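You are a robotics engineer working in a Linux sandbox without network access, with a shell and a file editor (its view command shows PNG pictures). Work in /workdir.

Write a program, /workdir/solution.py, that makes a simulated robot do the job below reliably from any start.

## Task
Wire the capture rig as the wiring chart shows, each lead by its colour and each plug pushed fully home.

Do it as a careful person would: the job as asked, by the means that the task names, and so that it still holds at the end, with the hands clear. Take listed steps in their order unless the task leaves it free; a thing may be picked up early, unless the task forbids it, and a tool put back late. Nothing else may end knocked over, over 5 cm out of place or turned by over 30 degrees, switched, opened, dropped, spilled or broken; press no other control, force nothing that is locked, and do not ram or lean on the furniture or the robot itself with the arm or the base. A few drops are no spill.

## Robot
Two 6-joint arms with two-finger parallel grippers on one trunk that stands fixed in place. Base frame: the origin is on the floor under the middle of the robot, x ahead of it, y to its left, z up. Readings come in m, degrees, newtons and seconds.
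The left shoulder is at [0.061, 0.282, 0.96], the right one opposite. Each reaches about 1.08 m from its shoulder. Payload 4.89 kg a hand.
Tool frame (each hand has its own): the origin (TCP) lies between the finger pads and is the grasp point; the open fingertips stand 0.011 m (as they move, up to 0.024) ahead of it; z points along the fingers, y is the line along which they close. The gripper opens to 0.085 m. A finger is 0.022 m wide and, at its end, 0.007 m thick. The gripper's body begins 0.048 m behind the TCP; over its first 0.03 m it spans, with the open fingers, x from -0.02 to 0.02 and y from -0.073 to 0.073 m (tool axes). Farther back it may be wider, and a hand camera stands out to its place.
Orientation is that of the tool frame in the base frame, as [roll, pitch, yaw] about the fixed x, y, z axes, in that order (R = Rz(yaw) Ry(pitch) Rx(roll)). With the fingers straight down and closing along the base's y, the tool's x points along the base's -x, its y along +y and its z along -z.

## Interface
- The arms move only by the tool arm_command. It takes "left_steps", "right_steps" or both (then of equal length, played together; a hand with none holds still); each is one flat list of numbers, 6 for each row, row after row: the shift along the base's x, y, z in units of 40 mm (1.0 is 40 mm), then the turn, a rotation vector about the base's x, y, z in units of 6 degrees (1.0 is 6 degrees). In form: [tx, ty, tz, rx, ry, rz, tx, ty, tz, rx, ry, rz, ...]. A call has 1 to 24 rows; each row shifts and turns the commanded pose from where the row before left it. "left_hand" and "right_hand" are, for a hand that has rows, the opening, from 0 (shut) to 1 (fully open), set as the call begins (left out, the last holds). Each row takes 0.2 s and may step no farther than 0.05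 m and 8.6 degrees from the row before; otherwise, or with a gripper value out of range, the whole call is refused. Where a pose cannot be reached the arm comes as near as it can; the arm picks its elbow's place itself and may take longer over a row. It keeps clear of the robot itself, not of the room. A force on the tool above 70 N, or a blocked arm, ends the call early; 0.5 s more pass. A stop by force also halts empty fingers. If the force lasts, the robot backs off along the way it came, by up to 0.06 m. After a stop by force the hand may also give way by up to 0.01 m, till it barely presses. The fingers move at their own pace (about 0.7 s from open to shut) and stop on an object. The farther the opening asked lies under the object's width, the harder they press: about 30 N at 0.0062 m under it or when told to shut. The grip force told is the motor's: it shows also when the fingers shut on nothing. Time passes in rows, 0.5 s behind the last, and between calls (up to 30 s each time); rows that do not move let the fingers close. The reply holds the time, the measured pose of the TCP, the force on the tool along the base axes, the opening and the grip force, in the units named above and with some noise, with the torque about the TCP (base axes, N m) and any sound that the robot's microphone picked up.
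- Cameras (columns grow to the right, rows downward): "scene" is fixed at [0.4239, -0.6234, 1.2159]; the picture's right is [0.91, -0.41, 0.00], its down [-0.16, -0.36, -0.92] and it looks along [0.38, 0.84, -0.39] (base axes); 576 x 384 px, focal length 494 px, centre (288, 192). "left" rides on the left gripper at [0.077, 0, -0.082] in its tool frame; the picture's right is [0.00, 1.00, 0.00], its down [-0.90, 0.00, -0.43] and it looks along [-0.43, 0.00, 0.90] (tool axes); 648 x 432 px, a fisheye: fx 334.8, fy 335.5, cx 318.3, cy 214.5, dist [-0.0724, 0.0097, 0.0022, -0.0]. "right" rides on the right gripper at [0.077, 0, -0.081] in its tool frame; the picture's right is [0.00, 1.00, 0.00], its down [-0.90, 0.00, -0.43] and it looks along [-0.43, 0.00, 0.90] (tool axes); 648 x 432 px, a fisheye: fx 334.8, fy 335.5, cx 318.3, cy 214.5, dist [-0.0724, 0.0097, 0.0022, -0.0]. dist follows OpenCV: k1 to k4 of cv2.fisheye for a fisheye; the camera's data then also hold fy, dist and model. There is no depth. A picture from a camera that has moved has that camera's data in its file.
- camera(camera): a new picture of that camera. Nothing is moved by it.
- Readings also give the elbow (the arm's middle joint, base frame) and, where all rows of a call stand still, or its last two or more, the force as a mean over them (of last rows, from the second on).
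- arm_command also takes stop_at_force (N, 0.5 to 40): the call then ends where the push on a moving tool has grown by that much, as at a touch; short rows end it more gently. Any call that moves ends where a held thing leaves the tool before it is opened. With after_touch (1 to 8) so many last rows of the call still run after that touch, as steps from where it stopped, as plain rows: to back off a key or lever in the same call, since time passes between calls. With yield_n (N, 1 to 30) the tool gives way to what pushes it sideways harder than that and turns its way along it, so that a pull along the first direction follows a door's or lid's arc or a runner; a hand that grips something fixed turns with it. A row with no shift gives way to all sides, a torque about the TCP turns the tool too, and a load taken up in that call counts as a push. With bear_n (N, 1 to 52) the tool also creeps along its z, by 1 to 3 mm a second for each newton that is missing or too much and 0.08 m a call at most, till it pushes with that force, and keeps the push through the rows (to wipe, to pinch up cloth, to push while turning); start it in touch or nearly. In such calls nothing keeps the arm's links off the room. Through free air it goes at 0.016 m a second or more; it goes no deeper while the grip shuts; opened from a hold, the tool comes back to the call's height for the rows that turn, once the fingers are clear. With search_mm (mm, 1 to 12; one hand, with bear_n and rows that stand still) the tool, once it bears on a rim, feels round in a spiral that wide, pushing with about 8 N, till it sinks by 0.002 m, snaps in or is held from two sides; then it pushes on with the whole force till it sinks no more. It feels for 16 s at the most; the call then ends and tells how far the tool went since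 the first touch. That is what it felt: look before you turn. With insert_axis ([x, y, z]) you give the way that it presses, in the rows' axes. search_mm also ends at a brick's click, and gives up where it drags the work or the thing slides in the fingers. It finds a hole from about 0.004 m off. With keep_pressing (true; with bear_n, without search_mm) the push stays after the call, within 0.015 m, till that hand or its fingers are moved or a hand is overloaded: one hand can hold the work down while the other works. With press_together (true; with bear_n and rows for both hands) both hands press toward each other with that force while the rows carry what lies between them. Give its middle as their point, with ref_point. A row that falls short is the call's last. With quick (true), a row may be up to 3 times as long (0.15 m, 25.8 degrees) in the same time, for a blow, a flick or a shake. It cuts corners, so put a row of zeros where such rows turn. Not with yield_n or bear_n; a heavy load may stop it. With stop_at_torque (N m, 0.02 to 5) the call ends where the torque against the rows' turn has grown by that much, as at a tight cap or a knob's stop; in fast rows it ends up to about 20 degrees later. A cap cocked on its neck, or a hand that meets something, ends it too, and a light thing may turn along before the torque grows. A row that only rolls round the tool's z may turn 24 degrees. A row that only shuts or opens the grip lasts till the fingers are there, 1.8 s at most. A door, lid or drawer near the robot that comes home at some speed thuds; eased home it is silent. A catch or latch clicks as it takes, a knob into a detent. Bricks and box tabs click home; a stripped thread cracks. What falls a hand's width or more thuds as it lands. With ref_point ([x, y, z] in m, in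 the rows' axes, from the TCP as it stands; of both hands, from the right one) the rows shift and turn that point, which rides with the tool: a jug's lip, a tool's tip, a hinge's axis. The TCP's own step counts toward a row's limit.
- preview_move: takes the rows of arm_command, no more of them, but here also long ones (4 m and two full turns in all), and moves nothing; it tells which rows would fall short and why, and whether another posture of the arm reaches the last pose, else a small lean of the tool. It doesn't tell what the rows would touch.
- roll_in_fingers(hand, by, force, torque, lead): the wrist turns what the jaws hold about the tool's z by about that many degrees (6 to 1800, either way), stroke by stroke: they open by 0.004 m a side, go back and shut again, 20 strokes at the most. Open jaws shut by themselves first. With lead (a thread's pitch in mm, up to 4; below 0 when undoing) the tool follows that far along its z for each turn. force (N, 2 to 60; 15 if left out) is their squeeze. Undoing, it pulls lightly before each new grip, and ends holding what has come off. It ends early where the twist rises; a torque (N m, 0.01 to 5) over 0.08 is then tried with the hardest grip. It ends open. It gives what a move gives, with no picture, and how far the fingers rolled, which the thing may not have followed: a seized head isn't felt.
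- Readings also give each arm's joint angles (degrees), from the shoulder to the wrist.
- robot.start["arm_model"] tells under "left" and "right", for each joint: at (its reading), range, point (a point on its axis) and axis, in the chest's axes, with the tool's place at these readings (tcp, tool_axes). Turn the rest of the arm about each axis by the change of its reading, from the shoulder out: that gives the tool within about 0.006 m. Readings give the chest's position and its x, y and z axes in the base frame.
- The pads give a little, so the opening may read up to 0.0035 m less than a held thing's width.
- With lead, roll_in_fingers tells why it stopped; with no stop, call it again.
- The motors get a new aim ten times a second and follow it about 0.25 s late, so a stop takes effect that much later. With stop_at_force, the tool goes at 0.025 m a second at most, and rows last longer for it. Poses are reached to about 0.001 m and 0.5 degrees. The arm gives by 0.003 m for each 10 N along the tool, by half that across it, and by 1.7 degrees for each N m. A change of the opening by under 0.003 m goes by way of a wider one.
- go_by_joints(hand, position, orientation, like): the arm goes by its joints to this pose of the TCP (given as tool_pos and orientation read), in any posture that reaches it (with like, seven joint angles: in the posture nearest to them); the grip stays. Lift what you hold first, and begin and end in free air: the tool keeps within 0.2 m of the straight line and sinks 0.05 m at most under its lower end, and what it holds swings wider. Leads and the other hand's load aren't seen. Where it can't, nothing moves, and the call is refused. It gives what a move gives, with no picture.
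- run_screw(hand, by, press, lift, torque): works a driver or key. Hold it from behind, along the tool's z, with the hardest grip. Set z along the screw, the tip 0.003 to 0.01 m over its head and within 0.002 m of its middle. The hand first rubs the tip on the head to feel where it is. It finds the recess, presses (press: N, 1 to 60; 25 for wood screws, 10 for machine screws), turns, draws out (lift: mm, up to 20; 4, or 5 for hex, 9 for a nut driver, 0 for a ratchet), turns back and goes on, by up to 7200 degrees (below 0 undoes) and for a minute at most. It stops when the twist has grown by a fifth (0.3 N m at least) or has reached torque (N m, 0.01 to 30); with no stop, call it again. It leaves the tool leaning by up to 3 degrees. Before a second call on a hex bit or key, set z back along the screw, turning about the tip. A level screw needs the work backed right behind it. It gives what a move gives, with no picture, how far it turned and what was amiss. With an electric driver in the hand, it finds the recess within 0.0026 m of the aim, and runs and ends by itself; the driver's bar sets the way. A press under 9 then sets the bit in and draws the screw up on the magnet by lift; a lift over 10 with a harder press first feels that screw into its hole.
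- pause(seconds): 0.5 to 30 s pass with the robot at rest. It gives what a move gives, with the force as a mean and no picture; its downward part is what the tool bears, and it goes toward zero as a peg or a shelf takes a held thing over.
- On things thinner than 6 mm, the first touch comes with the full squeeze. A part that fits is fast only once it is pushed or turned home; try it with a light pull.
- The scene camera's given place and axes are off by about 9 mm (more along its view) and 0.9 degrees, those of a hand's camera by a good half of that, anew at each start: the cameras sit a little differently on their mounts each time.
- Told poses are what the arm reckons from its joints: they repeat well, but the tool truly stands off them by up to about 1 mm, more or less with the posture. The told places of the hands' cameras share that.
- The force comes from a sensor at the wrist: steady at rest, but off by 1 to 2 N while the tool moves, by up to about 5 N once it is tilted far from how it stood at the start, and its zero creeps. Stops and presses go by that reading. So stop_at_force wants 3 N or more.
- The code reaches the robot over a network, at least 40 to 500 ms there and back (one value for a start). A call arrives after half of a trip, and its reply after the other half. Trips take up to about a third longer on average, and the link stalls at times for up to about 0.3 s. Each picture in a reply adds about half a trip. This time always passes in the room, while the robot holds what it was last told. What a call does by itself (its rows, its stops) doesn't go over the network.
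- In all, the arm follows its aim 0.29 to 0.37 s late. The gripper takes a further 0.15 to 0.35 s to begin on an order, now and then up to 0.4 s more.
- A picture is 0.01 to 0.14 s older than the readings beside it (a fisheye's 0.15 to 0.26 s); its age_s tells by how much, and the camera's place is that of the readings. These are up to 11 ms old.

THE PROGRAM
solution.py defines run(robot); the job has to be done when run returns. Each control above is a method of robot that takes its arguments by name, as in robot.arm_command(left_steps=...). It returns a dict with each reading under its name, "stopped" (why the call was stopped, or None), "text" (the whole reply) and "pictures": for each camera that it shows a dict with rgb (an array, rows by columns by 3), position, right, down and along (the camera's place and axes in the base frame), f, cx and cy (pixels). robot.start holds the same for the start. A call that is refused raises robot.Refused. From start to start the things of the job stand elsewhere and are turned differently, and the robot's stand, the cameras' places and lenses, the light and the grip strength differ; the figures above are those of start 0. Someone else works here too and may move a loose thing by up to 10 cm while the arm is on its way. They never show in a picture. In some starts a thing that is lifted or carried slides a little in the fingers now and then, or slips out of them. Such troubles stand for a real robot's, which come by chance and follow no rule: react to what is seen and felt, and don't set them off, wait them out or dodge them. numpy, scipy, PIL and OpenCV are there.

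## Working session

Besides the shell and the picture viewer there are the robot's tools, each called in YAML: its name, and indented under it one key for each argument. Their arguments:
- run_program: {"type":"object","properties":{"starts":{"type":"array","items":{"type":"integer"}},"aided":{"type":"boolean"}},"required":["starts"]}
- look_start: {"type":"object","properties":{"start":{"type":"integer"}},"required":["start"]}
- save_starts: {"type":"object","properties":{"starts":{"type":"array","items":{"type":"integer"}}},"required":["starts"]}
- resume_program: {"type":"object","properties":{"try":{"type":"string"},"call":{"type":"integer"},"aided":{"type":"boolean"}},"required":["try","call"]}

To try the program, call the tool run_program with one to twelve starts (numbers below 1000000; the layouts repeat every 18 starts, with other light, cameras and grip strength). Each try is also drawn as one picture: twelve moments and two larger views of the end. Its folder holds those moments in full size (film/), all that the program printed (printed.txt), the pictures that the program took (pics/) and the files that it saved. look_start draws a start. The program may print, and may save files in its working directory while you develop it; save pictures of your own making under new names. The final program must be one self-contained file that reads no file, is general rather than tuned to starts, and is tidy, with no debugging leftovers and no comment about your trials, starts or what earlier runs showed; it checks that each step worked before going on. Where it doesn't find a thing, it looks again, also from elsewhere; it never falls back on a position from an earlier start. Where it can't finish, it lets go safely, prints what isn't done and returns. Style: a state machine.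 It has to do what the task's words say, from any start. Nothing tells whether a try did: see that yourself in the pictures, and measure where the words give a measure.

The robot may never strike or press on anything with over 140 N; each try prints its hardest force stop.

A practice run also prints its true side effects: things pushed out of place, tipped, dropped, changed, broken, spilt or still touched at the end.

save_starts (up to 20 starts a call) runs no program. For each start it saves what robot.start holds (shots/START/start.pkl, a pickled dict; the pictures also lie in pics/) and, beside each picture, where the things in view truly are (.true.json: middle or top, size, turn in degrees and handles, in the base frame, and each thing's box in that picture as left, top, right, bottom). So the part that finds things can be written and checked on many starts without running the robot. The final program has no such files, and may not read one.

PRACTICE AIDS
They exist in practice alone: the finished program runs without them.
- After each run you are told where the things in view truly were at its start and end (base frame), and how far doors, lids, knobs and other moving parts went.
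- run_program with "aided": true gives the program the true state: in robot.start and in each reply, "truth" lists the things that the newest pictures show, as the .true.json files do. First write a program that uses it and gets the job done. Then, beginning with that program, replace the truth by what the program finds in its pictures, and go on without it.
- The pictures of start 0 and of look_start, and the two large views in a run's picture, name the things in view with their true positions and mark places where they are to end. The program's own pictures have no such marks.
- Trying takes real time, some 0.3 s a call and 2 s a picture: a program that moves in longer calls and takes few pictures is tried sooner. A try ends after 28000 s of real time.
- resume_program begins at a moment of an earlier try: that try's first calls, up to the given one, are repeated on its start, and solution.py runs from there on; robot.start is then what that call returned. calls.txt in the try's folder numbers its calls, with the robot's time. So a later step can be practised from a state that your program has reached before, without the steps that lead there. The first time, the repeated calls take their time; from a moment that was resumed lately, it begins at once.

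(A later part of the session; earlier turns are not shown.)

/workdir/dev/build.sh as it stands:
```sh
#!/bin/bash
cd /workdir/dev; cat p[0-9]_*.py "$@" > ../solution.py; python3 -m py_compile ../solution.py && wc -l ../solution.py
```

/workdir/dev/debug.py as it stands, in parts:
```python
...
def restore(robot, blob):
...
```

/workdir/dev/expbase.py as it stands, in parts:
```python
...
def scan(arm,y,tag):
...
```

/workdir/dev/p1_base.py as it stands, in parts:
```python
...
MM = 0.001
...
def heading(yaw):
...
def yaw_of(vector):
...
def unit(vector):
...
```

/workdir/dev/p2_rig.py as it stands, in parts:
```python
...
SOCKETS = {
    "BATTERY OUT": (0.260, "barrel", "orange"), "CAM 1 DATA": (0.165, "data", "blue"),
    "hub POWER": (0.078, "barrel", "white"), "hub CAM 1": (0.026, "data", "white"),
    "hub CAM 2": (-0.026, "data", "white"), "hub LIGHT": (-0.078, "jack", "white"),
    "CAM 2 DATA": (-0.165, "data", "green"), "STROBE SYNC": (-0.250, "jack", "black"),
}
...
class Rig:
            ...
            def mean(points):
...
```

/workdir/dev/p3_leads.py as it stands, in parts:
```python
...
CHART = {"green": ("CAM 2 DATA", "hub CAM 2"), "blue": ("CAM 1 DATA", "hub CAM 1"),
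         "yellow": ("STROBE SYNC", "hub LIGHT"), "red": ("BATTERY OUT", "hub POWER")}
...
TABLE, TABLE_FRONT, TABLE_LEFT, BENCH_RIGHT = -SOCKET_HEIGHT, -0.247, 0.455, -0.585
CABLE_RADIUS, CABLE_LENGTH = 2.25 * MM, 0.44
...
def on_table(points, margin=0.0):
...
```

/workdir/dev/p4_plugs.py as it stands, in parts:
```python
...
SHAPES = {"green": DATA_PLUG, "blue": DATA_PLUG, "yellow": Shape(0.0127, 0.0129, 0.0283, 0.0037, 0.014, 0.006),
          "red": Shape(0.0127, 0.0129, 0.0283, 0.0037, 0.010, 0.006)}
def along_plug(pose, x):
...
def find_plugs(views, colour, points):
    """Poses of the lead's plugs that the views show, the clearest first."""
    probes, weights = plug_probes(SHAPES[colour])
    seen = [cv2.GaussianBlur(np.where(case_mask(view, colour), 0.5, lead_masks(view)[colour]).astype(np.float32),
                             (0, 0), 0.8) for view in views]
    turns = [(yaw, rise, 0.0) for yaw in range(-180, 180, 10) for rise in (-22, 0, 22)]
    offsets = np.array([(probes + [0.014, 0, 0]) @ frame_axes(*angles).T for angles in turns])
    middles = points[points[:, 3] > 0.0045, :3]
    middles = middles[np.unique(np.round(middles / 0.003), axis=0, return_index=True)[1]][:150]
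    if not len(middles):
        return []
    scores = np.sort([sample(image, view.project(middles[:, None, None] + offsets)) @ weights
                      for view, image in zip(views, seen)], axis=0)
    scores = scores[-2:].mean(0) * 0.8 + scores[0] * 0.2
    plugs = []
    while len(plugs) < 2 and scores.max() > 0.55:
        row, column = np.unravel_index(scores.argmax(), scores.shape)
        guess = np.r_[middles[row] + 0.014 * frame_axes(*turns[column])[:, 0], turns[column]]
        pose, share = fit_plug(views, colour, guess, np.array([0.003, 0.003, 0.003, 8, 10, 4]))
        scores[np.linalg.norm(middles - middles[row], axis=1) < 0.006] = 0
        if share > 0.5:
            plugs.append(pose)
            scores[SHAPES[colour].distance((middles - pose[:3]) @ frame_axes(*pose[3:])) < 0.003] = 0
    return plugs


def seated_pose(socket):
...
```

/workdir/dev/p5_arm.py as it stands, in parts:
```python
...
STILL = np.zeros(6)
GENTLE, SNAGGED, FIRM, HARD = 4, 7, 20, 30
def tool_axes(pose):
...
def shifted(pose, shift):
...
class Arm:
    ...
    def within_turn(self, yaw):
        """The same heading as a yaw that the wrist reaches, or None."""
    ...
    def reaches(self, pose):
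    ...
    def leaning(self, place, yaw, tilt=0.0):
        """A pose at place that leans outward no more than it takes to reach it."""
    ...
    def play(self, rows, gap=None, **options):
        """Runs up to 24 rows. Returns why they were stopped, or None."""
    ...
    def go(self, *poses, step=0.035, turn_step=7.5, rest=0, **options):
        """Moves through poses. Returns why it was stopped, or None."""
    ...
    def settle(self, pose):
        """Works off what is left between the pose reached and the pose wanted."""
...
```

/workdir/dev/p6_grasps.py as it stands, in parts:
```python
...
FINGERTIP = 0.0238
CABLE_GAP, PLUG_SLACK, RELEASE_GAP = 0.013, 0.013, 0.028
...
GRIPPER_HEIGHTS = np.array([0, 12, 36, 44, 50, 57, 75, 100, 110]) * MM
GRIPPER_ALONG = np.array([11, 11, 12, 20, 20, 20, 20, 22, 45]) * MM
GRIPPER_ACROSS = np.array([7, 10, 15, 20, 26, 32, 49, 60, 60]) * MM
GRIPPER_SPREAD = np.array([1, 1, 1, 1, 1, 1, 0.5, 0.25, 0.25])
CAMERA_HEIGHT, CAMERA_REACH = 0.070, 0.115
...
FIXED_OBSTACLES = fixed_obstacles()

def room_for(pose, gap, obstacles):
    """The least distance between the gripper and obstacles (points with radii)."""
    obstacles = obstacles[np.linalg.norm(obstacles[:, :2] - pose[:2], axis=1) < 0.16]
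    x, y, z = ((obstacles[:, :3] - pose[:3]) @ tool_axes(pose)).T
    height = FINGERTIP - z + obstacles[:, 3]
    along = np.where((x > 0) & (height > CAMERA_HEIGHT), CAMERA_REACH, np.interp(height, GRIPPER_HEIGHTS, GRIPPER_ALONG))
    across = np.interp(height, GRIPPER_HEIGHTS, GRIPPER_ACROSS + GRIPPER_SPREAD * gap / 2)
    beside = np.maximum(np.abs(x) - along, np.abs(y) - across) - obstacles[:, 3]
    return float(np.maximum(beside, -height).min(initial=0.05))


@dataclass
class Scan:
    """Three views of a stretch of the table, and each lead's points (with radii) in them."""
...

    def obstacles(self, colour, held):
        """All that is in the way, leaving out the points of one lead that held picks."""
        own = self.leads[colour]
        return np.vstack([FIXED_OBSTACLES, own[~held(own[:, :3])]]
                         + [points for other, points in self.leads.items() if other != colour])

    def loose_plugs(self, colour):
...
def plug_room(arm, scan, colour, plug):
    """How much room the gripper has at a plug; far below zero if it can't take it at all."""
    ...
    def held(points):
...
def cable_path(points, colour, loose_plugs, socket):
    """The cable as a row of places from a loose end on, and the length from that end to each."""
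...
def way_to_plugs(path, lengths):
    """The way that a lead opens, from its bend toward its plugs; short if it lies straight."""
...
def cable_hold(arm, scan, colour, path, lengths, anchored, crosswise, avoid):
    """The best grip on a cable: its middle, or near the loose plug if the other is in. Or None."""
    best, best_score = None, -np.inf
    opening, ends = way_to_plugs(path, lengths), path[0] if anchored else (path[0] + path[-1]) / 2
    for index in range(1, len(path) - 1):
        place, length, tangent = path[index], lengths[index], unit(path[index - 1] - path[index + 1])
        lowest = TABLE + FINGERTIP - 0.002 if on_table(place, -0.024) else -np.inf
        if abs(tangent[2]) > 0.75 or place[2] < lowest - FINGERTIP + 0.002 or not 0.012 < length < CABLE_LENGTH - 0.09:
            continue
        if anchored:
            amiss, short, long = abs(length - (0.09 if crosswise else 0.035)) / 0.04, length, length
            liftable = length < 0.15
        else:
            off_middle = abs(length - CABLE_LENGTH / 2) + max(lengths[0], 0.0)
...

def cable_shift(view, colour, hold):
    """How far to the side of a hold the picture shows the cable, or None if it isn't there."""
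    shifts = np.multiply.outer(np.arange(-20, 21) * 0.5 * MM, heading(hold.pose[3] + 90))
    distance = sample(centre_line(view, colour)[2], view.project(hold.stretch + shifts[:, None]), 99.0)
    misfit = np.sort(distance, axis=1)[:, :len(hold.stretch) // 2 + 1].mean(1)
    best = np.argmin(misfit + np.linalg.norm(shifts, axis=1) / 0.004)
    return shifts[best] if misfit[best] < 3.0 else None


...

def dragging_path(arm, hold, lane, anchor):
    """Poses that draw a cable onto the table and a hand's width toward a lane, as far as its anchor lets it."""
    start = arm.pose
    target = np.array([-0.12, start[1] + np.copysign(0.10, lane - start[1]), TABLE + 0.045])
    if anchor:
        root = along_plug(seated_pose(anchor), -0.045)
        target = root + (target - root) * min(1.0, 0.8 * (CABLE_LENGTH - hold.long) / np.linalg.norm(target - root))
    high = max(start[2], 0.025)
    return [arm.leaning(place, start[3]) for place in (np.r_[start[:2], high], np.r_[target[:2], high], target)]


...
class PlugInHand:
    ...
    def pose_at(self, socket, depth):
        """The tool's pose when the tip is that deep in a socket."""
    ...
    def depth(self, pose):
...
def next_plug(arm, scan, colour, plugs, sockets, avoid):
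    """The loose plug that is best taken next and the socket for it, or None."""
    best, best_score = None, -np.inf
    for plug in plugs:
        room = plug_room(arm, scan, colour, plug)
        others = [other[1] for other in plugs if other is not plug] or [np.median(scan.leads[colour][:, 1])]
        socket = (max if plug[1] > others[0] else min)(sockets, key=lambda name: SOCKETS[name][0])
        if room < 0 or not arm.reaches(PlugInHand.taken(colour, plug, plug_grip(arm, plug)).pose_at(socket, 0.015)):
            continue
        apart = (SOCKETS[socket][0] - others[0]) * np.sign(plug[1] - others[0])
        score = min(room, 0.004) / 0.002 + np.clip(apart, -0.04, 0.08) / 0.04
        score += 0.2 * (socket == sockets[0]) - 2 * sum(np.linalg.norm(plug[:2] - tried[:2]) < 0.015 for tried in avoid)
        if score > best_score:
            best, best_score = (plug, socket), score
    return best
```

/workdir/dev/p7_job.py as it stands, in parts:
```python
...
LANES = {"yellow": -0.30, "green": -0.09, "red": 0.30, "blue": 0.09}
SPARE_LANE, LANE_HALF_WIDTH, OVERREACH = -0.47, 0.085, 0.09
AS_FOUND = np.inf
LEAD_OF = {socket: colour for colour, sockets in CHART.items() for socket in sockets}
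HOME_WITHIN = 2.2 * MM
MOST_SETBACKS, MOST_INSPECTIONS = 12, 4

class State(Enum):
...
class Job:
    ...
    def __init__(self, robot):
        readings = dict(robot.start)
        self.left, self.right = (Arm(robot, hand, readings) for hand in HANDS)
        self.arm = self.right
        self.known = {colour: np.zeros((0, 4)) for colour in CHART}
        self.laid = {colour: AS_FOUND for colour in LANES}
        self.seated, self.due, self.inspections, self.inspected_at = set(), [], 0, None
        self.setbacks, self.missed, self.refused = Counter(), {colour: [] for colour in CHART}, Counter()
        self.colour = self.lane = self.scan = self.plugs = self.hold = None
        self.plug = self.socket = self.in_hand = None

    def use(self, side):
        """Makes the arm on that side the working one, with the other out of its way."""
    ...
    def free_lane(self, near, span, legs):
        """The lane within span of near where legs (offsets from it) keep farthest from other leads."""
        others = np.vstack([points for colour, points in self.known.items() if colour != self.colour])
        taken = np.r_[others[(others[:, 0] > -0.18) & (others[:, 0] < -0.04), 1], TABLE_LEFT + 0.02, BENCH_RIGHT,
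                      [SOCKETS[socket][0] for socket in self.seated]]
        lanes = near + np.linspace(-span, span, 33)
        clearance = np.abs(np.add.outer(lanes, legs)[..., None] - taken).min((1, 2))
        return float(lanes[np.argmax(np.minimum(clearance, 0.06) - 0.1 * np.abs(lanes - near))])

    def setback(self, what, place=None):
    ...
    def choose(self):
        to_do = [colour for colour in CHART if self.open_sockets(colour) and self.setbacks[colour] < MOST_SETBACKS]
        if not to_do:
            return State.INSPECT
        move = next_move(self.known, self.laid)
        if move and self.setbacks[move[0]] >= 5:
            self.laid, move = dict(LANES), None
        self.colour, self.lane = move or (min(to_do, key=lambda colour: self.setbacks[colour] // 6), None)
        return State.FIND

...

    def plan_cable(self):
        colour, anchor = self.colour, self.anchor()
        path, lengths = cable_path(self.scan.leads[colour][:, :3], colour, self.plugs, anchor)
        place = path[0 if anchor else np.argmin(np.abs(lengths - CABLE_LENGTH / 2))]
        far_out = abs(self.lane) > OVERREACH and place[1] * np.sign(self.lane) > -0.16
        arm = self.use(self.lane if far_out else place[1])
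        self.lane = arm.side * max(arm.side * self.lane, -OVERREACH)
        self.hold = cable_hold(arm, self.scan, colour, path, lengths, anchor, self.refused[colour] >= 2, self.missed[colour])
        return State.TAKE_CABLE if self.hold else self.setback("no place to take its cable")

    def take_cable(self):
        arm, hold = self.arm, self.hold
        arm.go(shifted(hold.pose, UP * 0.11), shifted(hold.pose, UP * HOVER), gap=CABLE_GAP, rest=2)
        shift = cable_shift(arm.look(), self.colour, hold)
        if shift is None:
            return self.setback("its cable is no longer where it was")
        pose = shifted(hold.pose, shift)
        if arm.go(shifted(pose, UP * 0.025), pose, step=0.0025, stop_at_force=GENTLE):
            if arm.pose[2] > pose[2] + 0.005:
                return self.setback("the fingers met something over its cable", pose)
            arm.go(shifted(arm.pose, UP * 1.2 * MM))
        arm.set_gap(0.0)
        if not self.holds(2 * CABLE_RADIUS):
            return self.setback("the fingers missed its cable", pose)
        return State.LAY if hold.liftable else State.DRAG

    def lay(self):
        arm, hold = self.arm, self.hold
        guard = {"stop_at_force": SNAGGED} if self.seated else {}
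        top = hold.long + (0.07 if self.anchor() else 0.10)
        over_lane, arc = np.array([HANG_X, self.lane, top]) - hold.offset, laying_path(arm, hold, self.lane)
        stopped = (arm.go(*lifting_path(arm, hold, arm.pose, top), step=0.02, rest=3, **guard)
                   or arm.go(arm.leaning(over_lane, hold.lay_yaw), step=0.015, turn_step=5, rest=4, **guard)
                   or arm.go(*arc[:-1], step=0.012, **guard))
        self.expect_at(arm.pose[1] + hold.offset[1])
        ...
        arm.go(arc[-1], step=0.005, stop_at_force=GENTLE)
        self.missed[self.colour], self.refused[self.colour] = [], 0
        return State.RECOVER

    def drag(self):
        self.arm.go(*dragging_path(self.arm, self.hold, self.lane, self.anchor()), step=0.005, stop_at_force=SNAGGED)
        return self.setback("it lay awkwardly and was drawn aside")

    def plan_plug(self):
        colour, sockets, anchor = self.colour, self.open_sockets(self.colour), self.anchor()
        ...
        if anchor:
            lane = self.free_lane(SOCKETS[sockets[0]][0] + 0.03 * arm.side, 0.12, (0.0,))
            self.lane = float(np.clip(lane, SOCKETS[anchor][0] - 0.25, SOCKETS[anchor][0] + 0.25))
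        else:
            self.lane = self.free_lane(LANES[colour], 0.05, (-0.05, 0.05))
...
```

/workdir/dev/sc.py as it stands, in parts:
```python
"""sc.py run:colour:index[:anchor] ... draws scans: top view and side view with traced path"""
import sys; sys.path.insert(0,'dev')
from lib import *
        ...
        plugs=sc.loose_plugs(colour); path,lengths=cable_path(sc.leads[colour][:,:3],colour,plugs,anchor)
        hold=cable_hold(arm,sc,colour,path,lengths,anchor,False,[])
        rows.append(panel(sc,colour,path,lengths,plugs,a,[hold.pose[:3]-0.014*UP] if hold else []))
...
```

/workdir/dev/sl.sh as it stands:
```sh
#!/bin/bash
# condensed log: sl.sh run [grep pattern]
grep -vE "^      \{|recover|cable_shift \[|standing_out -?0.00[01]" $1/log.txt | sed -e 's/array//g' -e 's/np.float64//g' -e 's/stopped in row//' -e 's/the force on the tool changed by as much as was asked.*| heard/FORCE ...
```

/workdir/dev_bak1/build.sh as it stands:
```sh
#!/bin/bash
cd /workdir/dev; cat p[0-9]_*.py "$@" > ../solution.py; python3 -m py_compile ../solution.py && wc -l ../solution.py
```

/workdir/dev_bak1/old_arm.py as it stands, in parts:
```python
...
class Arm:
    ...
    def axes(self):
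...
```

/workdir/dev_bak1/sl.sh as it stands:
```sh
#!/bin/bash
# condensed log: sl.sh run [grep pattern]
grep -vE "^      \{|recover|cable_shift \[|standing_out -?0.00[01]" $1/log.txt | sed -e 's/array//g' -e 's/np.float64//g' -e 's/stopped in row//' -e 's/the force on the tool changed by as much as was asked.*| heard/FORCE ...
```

View /workdir/v/a.png

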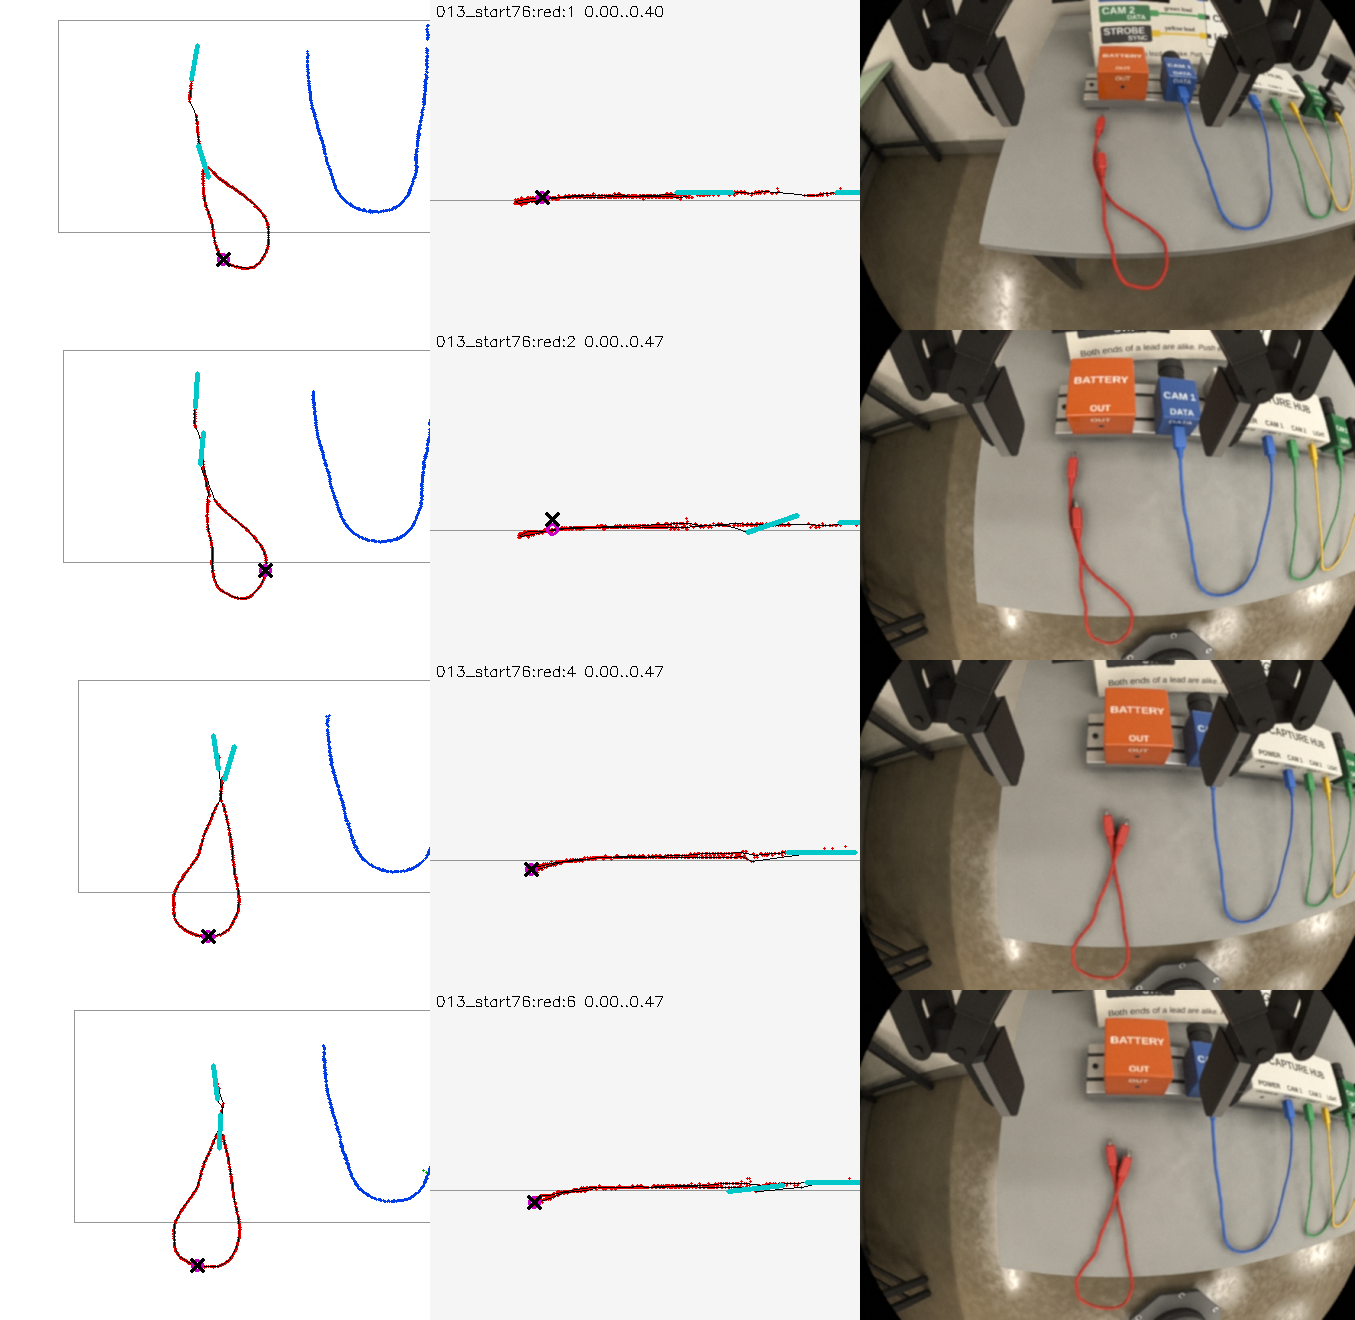

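```bash
cd /workdir && rm -rf dev_bak2 && cp -r dev dev_bak2 && python3 - <<'EOF'
import re
def sub(path, old, new, count=1):
    s=open(path).read(); assert s.count(old)>=1, (path, old); assert count!=1 or s.count(old)==1, (path, old, s.count(old))
    open(path,'w').write(s.replace(old,new))
sub('dev/p4_plugs.py','        if share > 0.5:\n            plugs.append(pose)','        if share > 0.75:\n            plugs.append(pose)')

P='dev/p6_grasps.py'
sub(P,'''def room_for(pose, gap, obstacles):
    """The least distance between the gripper and obstacles (points with radii)."""
    obstacles = obstacles[np.linalg.norm(obstacles[:, :2] - pose[:2], axis=1) < 0.16]
    x, y, z = ((obstacles[:, :3] - pose[:3]) @ tool_axes(pose)).T
    height = FINGERTIP - z + obstacles[:, 3]
    along = np.where((x > 0) & (height > CAMERA_HEIGHT), CAMERA_REACH, np.interp(height, GRIPPER_HEIGHTS, GRIPPER_ALONG))
    across = np.interp(height, GRIPPER_HEIGHTS, GRIPPER_ACROSS + GRIPPER_SPREAD * gap / 2)
    beside = np.maximum(np.abs(x) - along, np.abs(y) - across) - obstacles[:, 3]
    return float(np.maximum(beside, -height).min(initial=0.05))
''','''def room_for(pose, gap, leads):
    """The least distance between the gripper and the rig or leads (points with radii).

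    A bare cable gives way, so the gripper's upper part may brush it aside.
    """
    obstacles = np.vstack([leads, FIXED_OBSTACLES])
    gives = np.r_[leads[:, 3] < 0.004, np.zeros(len(FIXED_OBSTACLES), bool)]
    x, y, z = ((obstacles[:, :3] - pose[:3]) @ tool_axes(pose)).T
    height = FINGERTIP - z + obstacles[:, 3]
    along = np.interp(height, GRIPPER_HEIGHTS, GRIPPER_ALONG)
    along[(x > 0) & (height > CAMERA_HEIGHT)] = CAMERA_REACH
    across = np.interp(height, GRIPPER_HEIGHTS, GRIPPER_ACROSS + GRIPPER_SPREAD * gap / 2)
    beside = np.maximum(np.abs(x) - along, np.abs(y) - across) - obstacles[:, 3]
    beside += gives * np.interp(height, [0.012, 0.044], [0.0, 0.010])
    return float(np.maximum(beside, -height).min(initial=0.05))
''')
sub(P,'''    def obstacles(self, colour, held):
        """All that is in the way, leaving out the points of one lead that held picks."""
        own = self.leads[colour]
        return np.vstack([FIXED_OBSTACLES, own[~held(own[:, :3])]]
                         + [points for other, points in self.leads.items() if other != colour])
''','''    def obstacles(self, colour, held):
        """The points of all leads, but for those of one lead that held picks."""
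        return np.vstack([points[~held(points[:, :3])] if other == colour else points
                          for other, points in self.leads.items()])
''')
s=open(P).read()
a=s.index('@dataclass\nclass Hold:'); b=s.index('def cable_shift')
s=s[:a]+'''class Where(Enum):
    """Where a cable is to be taken, as the length of cable from a loose plug."""
    BY_PLUG = 0.035         # to lay the loose plug of a lead whose other plug is in
    ON_LEG = 0.08           # to part a lead's two legs
    CROSSWISE = 0.09        # as BY_PLUG, but so that the plug comes to lie on another side
    MIDDLE = CABLE_LENGTH / 2


@dataclass
class Hold:
    """A grip on a cable, and how the lead will hang from it."""
    pose: np.ndarray
    stretch: np.ndarray     # places of the cable in and next to the jaws
    ends: np.ndarray        # where the loose plugs lie
    short: float            # the shortest and the longest length of cable that will hang
    long: float
    liftable: bool          # whether the lead can be laid from this grip, not merely dragged
    lay_yaw: float          # the tool's yaw that turns the plugs toward the rig
    offset: np.ndarray      # how far the plugs then hang out from under the fingers


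def cable_hold(arm, scan, colour, path, lengths, where, avoid):
    """The best grip on a cable near where it is wanted, or None."""
    best, best_score, anchored = None, -np.inf, where in (Where.BY_PLUG, Where.CROSSWISE)
    opening, ends = way_to_plugs(path, lengths), path[0] if anchored else (path[0] + path[-1]) / 2
    for index in range(1, len(path) - 1):
        place, length, tangent = path[index], lengths[index], unit(path[index - 1] - path[index + 1])
        lowest = TABLE + FINGERTIP - 0.002 if on_table(place, -0.024) else -np.inf
        if abs(tangent[2]) > 0.75 or place[2] < lowest - FINGERTIP + 0.002:
            continue
        if not 0.012 < length < CABLE_LENGTH - (0.09 if anchored else 0.012):
            continue
        if anchored:
            short, long, liftable = length, length, length < 0.15
        else:
            short = min(length, CABLE_LENGTH - length) - max(lengths[0], 0.0)
            long, liftable = CABLE_LENGTH - short, where is Where.MIDDLE and short > CABLE_LENGTH / 2 - 0.07
        amiss = abs(short - where.value) / (0.015 if where is Where.MIDDLE else 0.04)
        stretch = path[max(index - 3, 0):index + 4]
        dense = cKDTree(np.linspace(stretch[:-1], stretch[1:], 4).reshape(-1, 3))
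        obstacles = scan.obstacles(colour, lambda points: dense.query(points)[0] < 0.0045)
        for flip in (1, -1):
            yaw = arm.within_turn(yaw_of(flip * tangent))
            if yaw is None:
                continue
            lay_yaw = 90.0 * np.copysign(1, np.cross(opening, heading(yaw))[2])
            along = flip if anchored else opening @ heading(yaw) / max(np.linalg.norm(opening), 0.045)
            if where is Where.BY_PLUG:
                lay_yaw = 90.0 - 90.0 * flip
            pose = np.r_[place[:2], max(place[2] + 0.014, lowest), yaw, 0.0, 0.0]
            room = room_for(pose, CABLE_GAP, obstacles)
            score = min(room, 0.003) / 0.0015 - amiss - abs(lay_yaw - yaw) / 400 - abs(yaw) / 600
            score -= 2 * sum(np.linalg.norm(place[:2] - tried[:2]) < 0.012 for tried in avoid)
            if room > -0.002 and score > best_score and (lay_yaw < 180 or not liftable) and arm.reaches(pose):
                offset = 0.075 * along * heading(lay_yaw)
                best, best_score = Hold(pose, stretch, ends, short, long, liftable, lay_yaw, offset), score
    return best


'''+s[b:]
a=s.index('def dragging_path'); b=s.index('@dataclass\nclass PlugInHand')
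s=s[:a]+'''def dragging_path(arm, hold, toward, anchor):
    """Poses that draw a cable low over the table toward a place (x, y), as far as its anchor lets it."""
    start = arm.pose
    target = np.array([toward[0], start[1] + np.copysign(0.08, toward[1] - start[1]), TABLE + 0.045])
    target[1] = np.clip(target[1], BENCH_RIGHT + 0.08, TABLE_LEFT - 0.06)
    if anchor:
        root = along_plug(seated_pose(anchor), -0.045)
        target = root + (target - root) * min(1.0, 0.8 * (CABLE_LENGTH - hold.long) / np.linalg.norm(target - root))
    high = max(start[2], 0.025)
    return [arm.leaning(place, start[3]) for place in (np.r_[start[:2], high], np.r_[target[:2], high], target)]


'''+s[b:]
open(P,'w').write(s)
sub(P,'''    best, best_score = None, -np.inf
    for plug in plugs:
        room = plug_room(arm, scan, colour, plug)
''','''    best, best_score = None, -np.inf
    rooms = [plug_room(arm, scan, colour, plug) for plug in plugs]
    for plug, room in zip(plugs, rooms):
''')
sub(P,'''        score = min(room, 0.004) / 0.002 + np.clip(apart, -0.04, 0.08) / 0.04
        score += 0.2 * (socket == sockets[0]) - 2 * sum(np.linalg.norm(plug[:2] - tried[:2]) < 0.015 for tried in avoid)
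''','''        score = min(room, 0.002) / 0.001 + np.clip(apart, -0.04, 0.08) / 0.04 + 0.2 * (socket == sockets[0])
        score += np.clip(sum(rooms) - room, 0.0, 0.02) / 0.008
        score -= 2 * sum(np.linalg.norm(plug[:2] - tried[:2]) < 0.015 for tried in avoid)
''')
sub(P,'''    """The loose plug that is best taken next and the socket for it, or None."""''','''    """The loose plug that is best taken next and the socket for it, or None.

    The plug left behind shifts meanwhile, so it should be the one with more room about it.
    """''')
EOF
grep -h "bear\|search\|felt round\|feel" runs/013_*/log.txt | head; grep -c . runs/013_start49/log.txt; dev/sl.sh runs/013_start49 "insert|call|standing" 220 | sed -n 1,40p
```

```text
    call 197 stop: stopped in row 3 (left hand): it sank and bears again, or is held from two sides; the commanded pose is now th | heard snap [-0.0193  0.0263  0.0208 -0.1745  6.2     0.5   ] gap 0.0152 F [-1.8, 0.6, 0.2]
    call 262 stop: stopped in row 3 (left hand): it sank and bears again, or is held from two sides; the commanded pose is now th | heard snap [-0.0174  0.0776  0.0221 -0.0104  6.2     0.8   ] gap 0.0126 F [-2.2, 0.1, -0.6]
    call 237 stop: stopped in row 3 (right hand): it sank and bears again, or is held from two sides; the commanded pose is now t | heard snap [-0.0168 -0.2495  0.0218 -0.2843  3.1    -0.9   ] gap 0.0123 F [-1.9, 0.2, 0.3]
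    call 256 stop: stopped in row 3 (left hand): it sank and bears again, or is held from two sides; the commanded pose is now th | heard snap [-0.0183  0.078   0.0207 -0.1755  6.4     0.3   ] gap 0.0123 F [-1.6, 0.6, 0.4]
    call 274 stop: stopped in row 3 (left hand): it sank and bears again, or is held from two sides; the commanded pose is now th | heard snap [-0.0181  0.2604  0.0211 -0.0755  6.2    -0.3   ] gap 0.0123 F [-2.3, 0.7, 1.0]
    call 145 stop: stopped in row 3 (right hand): it sank and bears again, or is held from two sides; the commanded pose is now t | heard snap [-0.02   -0.1647  0.0211 -0.0853  7.3    -0.2   ] gap 0.0148 F [-3.9, -0.5, 1.0]
    call 238 stop: stopped in row 3 (right hand): it sank and bears again, or is held from two sides; the commanded pose is now t | heard snap [-0.0193 -0.2495  0.0215 -0.1853  6.8    -0.6   ] gap 0.0125 F [-2.5, 0.1, 0.2]
    call 257 stop: stopped in row 3 (left hand): it sank and bears again, or is held from two sides; the commanded pose is now th | heard snap [-0.019   0.078   0.021  -0.1366  6.8     0.8   ] gap 0.0125 F [-1.5, 1.0, 0.5]
    call 274 stop: stopped in row 3 (left hand): it sank and bears again, or is held from two sides; the commanded pose is now th | heard snap [-0.0184  0.2601  0.0214 -0.0366  6.8     0.4   ] gap 0.0125 F [-1.8, -0.1, 0.9]
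    call 213 stop: stopped in row 3 (left hand): it sank and bears again, or is held from two sides; the commanded pose is now th | heard snap [-0.0189  0.0258  0.0208 -0.305   6.5     0.3   ] gap 0.0152 F [-2.7, 0.7, -0.5]
217
 call 43 stop: 20 (right hand): FORCE [ -0.1586 -0.3472 -0.0254 -13.9074 -0.2 0. ] gap 0.0123 F [-0.3, -0.2, 0.4]
 call 62 stop: 19 (right hand): FORCE [ -0.1033 -0.2825 -0.0251 -21.1074 0.1 -0.1 ] gap 0.0132 F [0.2, -0.4, 0.3]
 call 179 stop: 9 (right hand): FORCE [-0.0311 -0.0258 0.0188 -0.2074 9.8 -0. ] gap 0.0147 F [-0.1, 0.4, -0.4]
 call 180 stop: 3 (right hand): it sank and bears again, or is held from two sides; the commanded pose is now t | heard [-0.0223 -0.0266 0.0209 1.0926 0.3 -0.4 ] gap 0.0147 F [-0.5, -2.1, 1.4]
 call 181 stop: 5 (right hand): FORCE [-0.0219 -0.0265 0.0211 1.0926 -0.1 -0.5 ] gap 0.0147 F [-0.6, -0.6, 1.3]
 call 182 stop: 9 (right hand): FORCE [-0.0162 -0.026 0.0211 1.0926 -1.3 -0.8 ] gap 0.0147 F [2.7, 0.0, 3.0]
[178-184 t=459 cpu=0.0] insert right -> CHECK 
 standing_out 0.005
 standing_out 0.0055
 standing_out 0.0055
 call 194 stop: 3 (right hand): FORCE [-0.0254 -0.0262 0.0186 0.1926 10.1 0.2 ] gap 0.0147 F [0.5, -0.2, 0.7]
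 call 195 stop: 8 (right hand): FORCE snap [-0.0203 -0.0259 0.0189 0.1926 9.6 -0.2 ] gap 0.0147 F [-1.7, -1.1, 2.3]
[193-197 t=482 cpu=0.0] insert right -> CHECK snap
 call 212 stop: 10 (right hand): FORCE [-0.0281 -0.1653 0.0197 0.0926 9.9 -0.1 ] gap 0.0147 F [2.3, -1.3, -1.0]
 call 213 stop: 9 (right hand): FORCE snap [-0.0197 -0.1652 0.02 0.0926 9.1 0. ] gap 0.0147 F [-0.9, -1.0, 0.3]
[211-215 t=520 cpu=0.0] insert right -> CHECK snap
 call 231 stop: 8 (left hand): FORCE [-0.0316 0.1656 0.0187 -0.162 10. -0.2 ] gap 0.0147 F [0.1, 0.8, -1.2]
 call 232 stop: 3 (left hand): it sank and bears again, or is held from two sides; the commanded pose is now th | heard snap [-0.0196 0.1647 0.0207 0.038 6.8 0.3 ] gap 0.0153 F [-3.1, 1.0, 0.0]
[230-234 t=563 cpu=0.0] insert left -> CHECK snap
 standing_out 0.0
 call 248 stop: 10 (left hand): FORCE [-0.0286 0.0258 0.019 0.038 10. -0. ] gap 0.0147 F [1.9, 0.1, -1.4]
 call 249 stop: 10 (left hand): FORCE snap [-0.0202 0.0254 0.0187 0.038 9.8 0.1 ] gap 0.0153 F [-3.9, 0.8, -0.1]
[247-251 t=597 cpu=0.0] insert left -> CHECK snap
 standing_out 0.0
 call 269 stop: 10 (right hand): FORCE [-0.0292 -0.0782 0.0201 -0.0074 9.8 -0.1 ] gap 0.0123 F [0.9, -0.2, 0.1]
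 call 270 stop: 10 (right hand): FORCE snap [-0.0189 -0.078 0.0201 -0.2074 9.3 -0.3 ] gap 0.0123 F [-3.5, -2.8, 0.0]
[268-272 t=646 cpu=0.0] insert right -> CHECK snap
 call 287 stop: 9 (right hand): FORCE [-0.032 -0.2493 0.0199 -0.2074 9.8 -0.4 ] gap 0.0123 F [-0.8, -2.6, -1.2]
 call 288 stop: 3 (right hand): it sank and bears again, or is held from two sides; the commanded pose is now t | heard snap [-0.0186 -0.2505 0.0213 0.2926 6.6 0.1 ] gap 0.0123 F [-1.0, -0.8, 0.6]
[286-290 t=690 cpu=0.0] insert right -> CHECK snap
 call 306 stop: 10 (left hand): FORCE [-0.0252 0.078 0.0194 0.338 10.2 0. ] gap 0.0123 F [1.9, -0.6, -0.7]
 call 307 stop: 9 (left hand): FORCE snap [-0.0191 0.0777 0.0199 0.238 9.4 0.2 ] gap 0.0123 F [-0.9, 0.3, -1.6]
[305-309 t=735 cpu=0.0] insert left -> CHECK snap
 call 324 stop: 10 (left hand): FORCE [-0.0255 0.2603 0.0197 0.038 9.9 -0.2 ] gap 0.0123 F [1.9, -0.3, -1.1]
 call 325 stop: 9 (left hand): FORCE snap [-0.0193 0.2596 0.0199 0.038 9.4 0.1 ] gap 0.0123 F [-2.0, 0.2, -1.4]
[323-327 t=774 cpu=0.0] insert left -> CHECK snap
 standing_out 0.0
 standing_out 0.0
 standing_out 0.0
```

```bash
cd /workdir && grep -h -A3 "search_mm" runs/01[23]_*/calls.txt | cut -c1-330 | head -40; grep -c search_mm runs/01[23]_*/calls.txt
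```

```text
runs/012_start31/calls.txt:0
runs/012_start38/calls.txt:0
runs/012_start40/calls.txt:0
runs/012_start41/calls.txt:0
runs/012_start42/calls.txt:0
runs/012_start46/calls.txt:0
runs/012_start47/calls.txt:0
runs/012_start48/calls.txt:0
runs/012_start50/calls.txt:0
runs/012_start51/calls.txt:0
runs/012_start52/calls.txt:0
runs/012_start53/calls.txt:0
runs/013_start18/calls.txt:0
runs/013_start21/calls.txt:0
runs/013_start25/calls.txt:0
runs/013_start27/calls.txt:0
runs/013_start44/calls.txt:0
runs/013_start49/calls.txt:0
runs/013_start58/calls.txt:0
runs/013_start64/calls.txt:0
runs/013_start67/calls.txt:0
runs/013_start69/calls.txt:0
runs/013_start71/calls.txt:0
runs/013_start76/calls.txt:0
```

```bash
cd /workdir && python3 - <<'EOF'
def sub(path, old, new):
    s=open(path).read(); assert s.count(old)==1, (path, old, s.count(old))
    open(path,'w').write(s.replace(old,new))
P='dev/p7_job.py'
sub(P,'MOST_SETBACKS, MOST_INSPECTIONS = 12, 4','MOST_SETBACKS, MOST_INSPECTIONS = 18, 4')
sub(P,'''        self.setbacks, self.missed, self.refused = Counter(), {colour: [] for colour in CHART}, Counter()
        self.colour = self.lane = self.scan = self.plugs = self.hold = None
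''','''        self.setbacks, self.refused, self.dragged = Counter(), Counter(), set()
        self.missed, self.lanes_tried = ({colour: [] for colour in CHART} for _ in range(2))
        self.colour = self.lane = self.scan = self.plugs = self.hold = self.toward = None
''')
sub(P,'''                      [SOCKETS[socket][0] for socket in self.seated]]
''','''                      [SOCKETS[socket][0] for socket in self.seated], self.lanes_tried[self.colour][-3:]]
''')
s=open(P).read()
a=s.index('    def plan_cable(self):'); b=s.index('    def take_cable(self):')
s=s[:a]+'''    def plan_cable(self):
        colour, anchor = self.colour, self.anchor()
        path, lengths = cable_path(self.scan.leads[colour][:, :3], colour, self.plugs, anchor)
        if anchor:
            where = Where.CROSSWISE if self.refused[colour] >= 2 else Where.BY_PLUG
        elif self.laid == LANES and colour not in self.dragged and way_to_plugs(path, lengths)[0] > 0.07:
            where = Where.ON_LEG
        else:
            where = Where.MIDDLE
        place = path[np.argmin(np.abs(lengths - where.value))]
        far_out = abs(self.lane) > OVERREACH and place[1] * np.sign(self.lane) > -0.16
        arm = self.use(self.lane if far_out else place[1])
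        self.lane = arm.side * max(arm.side * self.lane, -OVERREACH)
        self.hold = cable_hold(arm, self.scan, colour, path, lengths, where, self.missed[colour])
        if self.hold is None:
            self.dragged.add(colour)
            return self.setback("no place to take its cable")
        x, y = self.hold.pose[:2]
        self.toward = (min(x, -0.12), 2 * y - np.mean(path[:, 1])) if where is Where.ON_LEG else (-0.12, self.lane)
        return State.TAKE_CABLE

'''+s[b:]
open(P,'w').write(s)
sub(P,'''        self.missed[self.colour], self.refused[self.colour] = [], 0
        return State.RECOVER

    def drag(self):
        self.arm.go(*dragging_path(self.arm, self.hold, self.lane, self.anchor()), step=0.005, stop_at_force=SNAGGED)
''','''        self.missed[self.colour], self.refused[self.colour] = [], 0
        self.dragged.discard(self.colour)
        return State.RECOVER

    def drag(self):
        self.arm.go(*dragging_path(self.arm, self.hold, self.toward, self.anchor()), step=0.005, stop_at_force=SNAGGED)
        self.dragged.add(self.colour)
''')
sub(P,'''            lane = self.free_lane(SOCKETS[sockets[0]][0] + 0.03 * arm.side, 0.12, (0.0,))
            self.lane = float(np.clip(lane, SOCKETS[anchor][0] - 0.25, SOCKETS[anchor][0] + 0.25))
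''','''            root = SOCKETS[anchor][0]
            self.lanes_tried[colour].append(self.free_lane(root, 0.24, (0.0,)))
            self.lane = root + (self.lanes_tried[colour][-1] - root) / SPRING_OUT
''')
sub(P,'AS_FOUND = np.inf\n','AS_FOUND = np.inf\nSPRING_OUT = 1.2    # a plug lands this much farther from its lead\'s other socket than the hand lays it\n')
sub(P,'self.setbacks[colour] // 6), None)','self.setbacks[colour] // 6), None)')
EOF
dev/build.sh debug.py; grep -n "free_lane" -A8 dev/p7_job.py | sed -n 1,12p
```

```text
1484 ../solution.py
151:    def free_lane(self, near, span, legs):
152-        """The lane within span of near where legs (offsets from it) keep farthest from other leads."""
153-        others = np.vstack([points for colour, points in self.known.items() if colour != self.colour])
154-        taken = np.r_[others[(others[:, 0] > -0.18) & (others[:, 0] < -0.04), 1], TABLE_LEFT + 0.02, BENCH_RIGHT,
155-                      [SOCKETS[socket][0] for socket in self.seated], self.lanes_tried[self.colour][-3:]]
156-        lanes = near + np.linspace(-span, span, 33)
157-        clearance = np.abs(np.add.outer(lanes, legs)[..., None] - taken).min((1, 2))
158-        return float(lanes[np.argmax(np.minimum(clearance, 0.06) - 0.1 * np.abs(lanes - near))])
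159-
--
289:            self.lanes_tried[colour].append(self.free_lane(root, 0.24, (0.0,)))
290-            self.lane = root + (self.lanes_tried[colour][-1] - root) / SPRING_OUT
```

```bash
cd /workdir && python3 - <<'EOF'
def sub(path, old, new):
    s=open(path).read(); assert s.count(old)==1, (path, old, s.count(old))
    open(path,'w').write(s.replace(old,new))
P='dev/p7_job.py'
sub(P,'''            self.lanes_tried[colour].append(self.free_lane(root, 0.24, (0.0,)))
''','''            near = root + np.copysign(0.09, SOCKETS[sockets[0]][0] - root)
            self.lanes_tried[colour].append(self.free_lane(near, 0.18, (0.0,)))
''')
sub('dev/sc.py','cable_hold(arm,sc,colour,path,lengths,anchor,False,[])','cable_hold(arm,sc,colour,path,lengths,Where.BY_PLUG if anchor else Where.ON_LEG if "LEG" in os.environ else Where.MIDDLE,[])')
sub('dev/sc.py',"import sys;","import sys,os;")
EOF
cat dev/lib.py | head -30; dev/build.sh debug.py; LEG=1 python3 dev/sc.py 013_start76:red:1 013_start76:red:4 013_start76:red:6 013_start64:red:1 013_start64:red:2:BATTERY_OUT 013_start64:red:3:BATTERY_OUT 013_start64:red:5:BATTERY_OUT | sed 's/array//g;s/np.float64//g;s/  */ /g'
cat > dev/exp_search.py <<'EOF'

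def run(robot):
    job, state = restore(robot, _BLOB)
    arm, shape, h = job.arm, SHAPES[job.colour], job.in_hand
    at = lambda d: h.pose_at(job.socket, d)
    axis = arm.frame.axes[:, 0].tolist()
    def tip(): p = arm.pose; return (p[:3] + tool_axes(p) @ h.tip - seated_pose(job.socket)[:3]) * 1e3
    def push(force):
        ahead = shape.tip + 0.004 + force * 0.5 * MM - h.depth(arm.pose)
        arm.go(shifted(arm.pose, [max(ahead, 0.004), 0.0, 0.0]), step=0.002, stop_at_force=force)
    def show(what): print('  ', what, 'tip', tip().round(1), 'angles', arm.pose[3:].round(1), arm.heard, 't', round(arm.readings['clock']))
    for off in ((0, 0), (1.5, 0), (0, -1.5), (-2.5, 0), (0, 2.5)):
        for kind in ('plain', 'b9', 'b9ref', 'b20ref'):
            p = shifted(at(-0.008), [0, off[0] * MM, off[1] * MM]); arm.go(p, step=0.003); arm.settle(p); arm.heard = ''
            print(off, kind); push(GENTLE); show('touch')
            if h.depth(arm.pose) < 0.004:
                ref = (arm.frame.axes @ tool_axes(arm.pose) @ h.tip).tolist()
                try:
                    if kind == 'plain': push(9)
                    else: arm.play([STILL] * 3, bear_n=9 if 'b9' in kind else 12, search_mm=5, insert_axis=axis, **({'ref_point': ref} if 'ref' in kind else {}))
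                except robot.Refused as e: print('refused', e)
                show('after')
            else:
                arm.go(shifted(arm.pose, [-0.016, 0, 0]), step=0.003); break
            if 'snap' in arm.heard: print('snapped'); return
            arm.go(shifted(arm.pose, [-0.016, 0, 0]), step=0.003)
EOF
python3 dev/mkresume.py runs/013_start49 178 exp_search.py
```

```text
import glob,json,os,pickle,time,sys
_d=os.path.dirname(os.path.abspath(__file__))
for _f in sorted(glob.glob(_d+'/p[0-9]_*.py')): exec(compile(open(_f).read(),_f,'exec'))
np.set_printoptions(precision=4,suppress=True,linewidth=200)
from tags import recs
def load(path,mount=None,frame=None):
    d=json.load(open(path[:-4]+'.json')); d['rgb']=cv2.imread(path)[...,::-1].copy(); return View(d,np.zeros(6) if mount is None else mount,frame or NO_SHIFT)
def rview(r):
    f=r.get('frame') or r.get('rig'); r['F']=Rig(*f) if f else NO_SHIFT
    return load(r['file'],r['mount'],r['F'])
1485 ../solution.py
013_start76:red:1 [0. 0.4719] [(([-0.029, 0.293, -0.044, -8.711, 0. , -2.525]), 0.0296), (([-0.103, 0.292, -0.036, -7.5 , 31.181, -7.454]), -1.0)] (([-0.2087, 0.2846, -0.0282, 10.1293, 0. , 0. ]), (0.076), (0.364), -90, ([ 0. , -0.0589, 0. ]))
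013_start76:red:4 [0. 0.4732] [(([ -0.077, 0.273, -0.044, -16.335, 0. , 10.009]), -0.013), (([-0.064, 0.297, -0.044, 7.844, 0. , 7.274]), -0.0133)] (([ -0.1873, 0.3107, -0.0282, -15.3441, 0. , 0. ]), (0.077), (0.363), -90, ([ 0. , -0.074, 0. ]))
013_start76:red:6 [0. 0.4716] [(([-0.064, 0.293, -0.044, 7.447, 0. , 7.774]), 0.0097), (([ -0.122, 0.288, -0.044, 149.483, 0. , 1.128]), -1.0)] (([-0.1956, 0.2722, -0.0282, 7.903 , 0. , 0. ]), (0.079), (0.361), 90, ([0. , 0.0688, 0. ]))
013_start64:red:1 [0. 0.4733] [(([ -0.074, 0.188, -0.044, -26.46 , 0. , -1.975]), 0.0101), (([-0.068, 0.326, -0.044, -6.403, 0. , -0.742]), 0.0299)] (([ -0.183 , 0.2397, -0.0282, -24.3414, 0. , 0. ]), (0.08), (0.36), -90, ([ 0. , -0.0708, 0. ]))
013_start64:red:2:BATTERY_OUT [0. 0.4529] [(([ -0.055, 0.167, -0.044, -24.844, 0. , -2.379]), -0.0085)] (([ -0.1211, 0.1979, -0.0282, -27.6457, 0. , 0. ]), (0.032), (0.032), 0, ([0.075, 0. , 0. ]))
013_start64:red:3:BATTERY_OUT [0. 0.4711] [(([ -0.107, 0.034, -0.044, -50.315, -9.991, -0.024]), -0.0091)] (([ -0.1524, 0.0895, -0.0201, -50.465 , 0. , 0. ]), (0.032), (0.032), 0, ([0.075, 0. , 0. ]))
013_start64:red:5:BATTERY_OUT [0. 0.4699] [(([ -0.099, 0.048, -0.044, -37.26 , -10.636, -0.409]), -0.0005)] (([ -0.1571, 0.0938, -0.0198, -40.715 , 0. , 0. ]), (0.034), (0.034), 0, ([0.075, 0. , 0. ]))
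1517 ../solution.py
resume at 178 INSERT green
```

resume_program:
  try: "013_start49"
  call: 178

```text
start 49: the program ran to its end; ended at 569 s after 50 calls; force stops 0; side effects: rig green lead b is still touched; picture: runs/014_start49/film.png
truly, at the start (base frame, m): red lead middle [0.745, 0.132, 0.76]; red plug middle [0.646, 0.034, 0.746], turned -152.0 degrees; red plug middle [0.704, 0.019, 0.746], turned -118.0 degrees; blue lead middle [0.705, -0.339, 0.743]; blue plug middle [0.681, -0.199, 0.747], turned 0.0 degrees; blue plug middle [0.729, -0.215, 0.747], turned 0.0 degrees; green lead middle [0.735, 0.105, 0.744]; green plug middle [0.763, -0.04, 0.747], turned -158.0 degrees; green plug middle [0.835, 0.019, 0.747], turned -146.0 degrees; yellow lead middle [0.765, -0.274, 0.743]; yellow plug middle [0.755, -0.13, 0.746], turned -15.0 degrees; yellow plug middle [0.798, -0.157, 0.746], turned -15.0 degrees
truly, at the end (base frame, m): red lead middle [0.656, 0.219, 0.742]; red plug middle [0.786, 0.183, 0.746], turned -88.0 degrees; red plug middle [0.786, 0.251, 0.746], turned -87.0 degrees; blue lead middle [0.654, -0.005, 0.742]; blue plug middle [0.782, 0.05, 0.747], turned -90.0 degrees; blue plug middle [0.788, -0.042, 0.747], turned -90.0 degrees; green lead middle [0.702, -0.13, 0.747]; green plug middle [0.821, -0.228, 0.747], turned -124.0 degrees; green plug middle [0.824, -0.11, 0.785], turned -90.0 degrees; yellow lead middle [0.654, -0.396, 0.742]; yellow plug middle [0.786, -0.329, 0.746], turned -93.0 degrees; yellow plug middle [0.78, -0.457, 0.746], turned -109.0 degrees; wiring chart middle [1.125, -0.11, 0.873], turned -83.0 degrees
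(0, 0) plain
   touch tip [ 4.7  0.1 -1.3] angles [-0.3  9.5 -0. ]  t 440
(1.5, 0) plain
   touch tip [1.  0.8 0.2] angles [ 0.1  9.6 -0.4]  t 447
   after tip [ 5.1  0.2 -0.9] angles [ 0.1  9.4 -0.4]  t 448
(1.5, 0) b9
   touch tip [ 0.1  1.7 -0.6] angles [-0.3 10.  -0.2]  t 454
   after tip [ 4.2 -0.9 -3. ] angles [ 0.3  8.3 -1.1]  t 464
(1.5, 0) b9ref
   touch tip [ 1.   1.8 -0.5] angles [0.2 9.6 0. ]  t 470
   after tip [ 4.6 -0.7 -3.4] angles [0.6 9.1 0.9]  t 480
(1.5, 0) b20ref
   touch tip [ 1.5  2.4 -0.7] angles [-0.  10.   0.1]  t 486
   after tip [ 5.5  0.  -2.4] angles [-0.6  9.4 -0.4]  t 498
(0, -1.5) plain
   touch tip [ 5.5 -0.1 -2.1] angles [-0.1  9.7 -0.1]  t 505
(-2.5, 0) plain
   touch tip [ 1.6 -2.4 -0.3] angles [-0.1  9.7 -0.1]  t 511
   after tip [ 1.6 -2.3 -0.3] angles [-0.1  9.7 -0.2]  t 512
(-2.5, 0) b9
   touch tip [ 1.6 -2.1  0.1] angles [ 0.4  9.8 -0.1]  t 518
   after tip [ 5.8 -0.2  0.1] angles [ 0.1  7.7 -0.2]  t 528
(-2.5, 0) b9ref
   touch tip [ 1.6 -2.2  0.4] angles [-0.  10.1  0.2]  t 535
   after tip [ 6.3  0.  -0.4] angles [-0.2  9.8 -0.4]  t 544
(-2.5, 0) b20ref
   touch tip [ 1.7 -2.6 -0.9] angles [0.2 9.8 0.2]  t 549
   after tip [ 7.  -0.5  0.7] angles [-0.   8.9 -0. ]  t 562
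(0, 2.5) plain
   touch tip [ 5.3 -0.1  1.4] angles [-0.   9.4  0.2]  t 567
```

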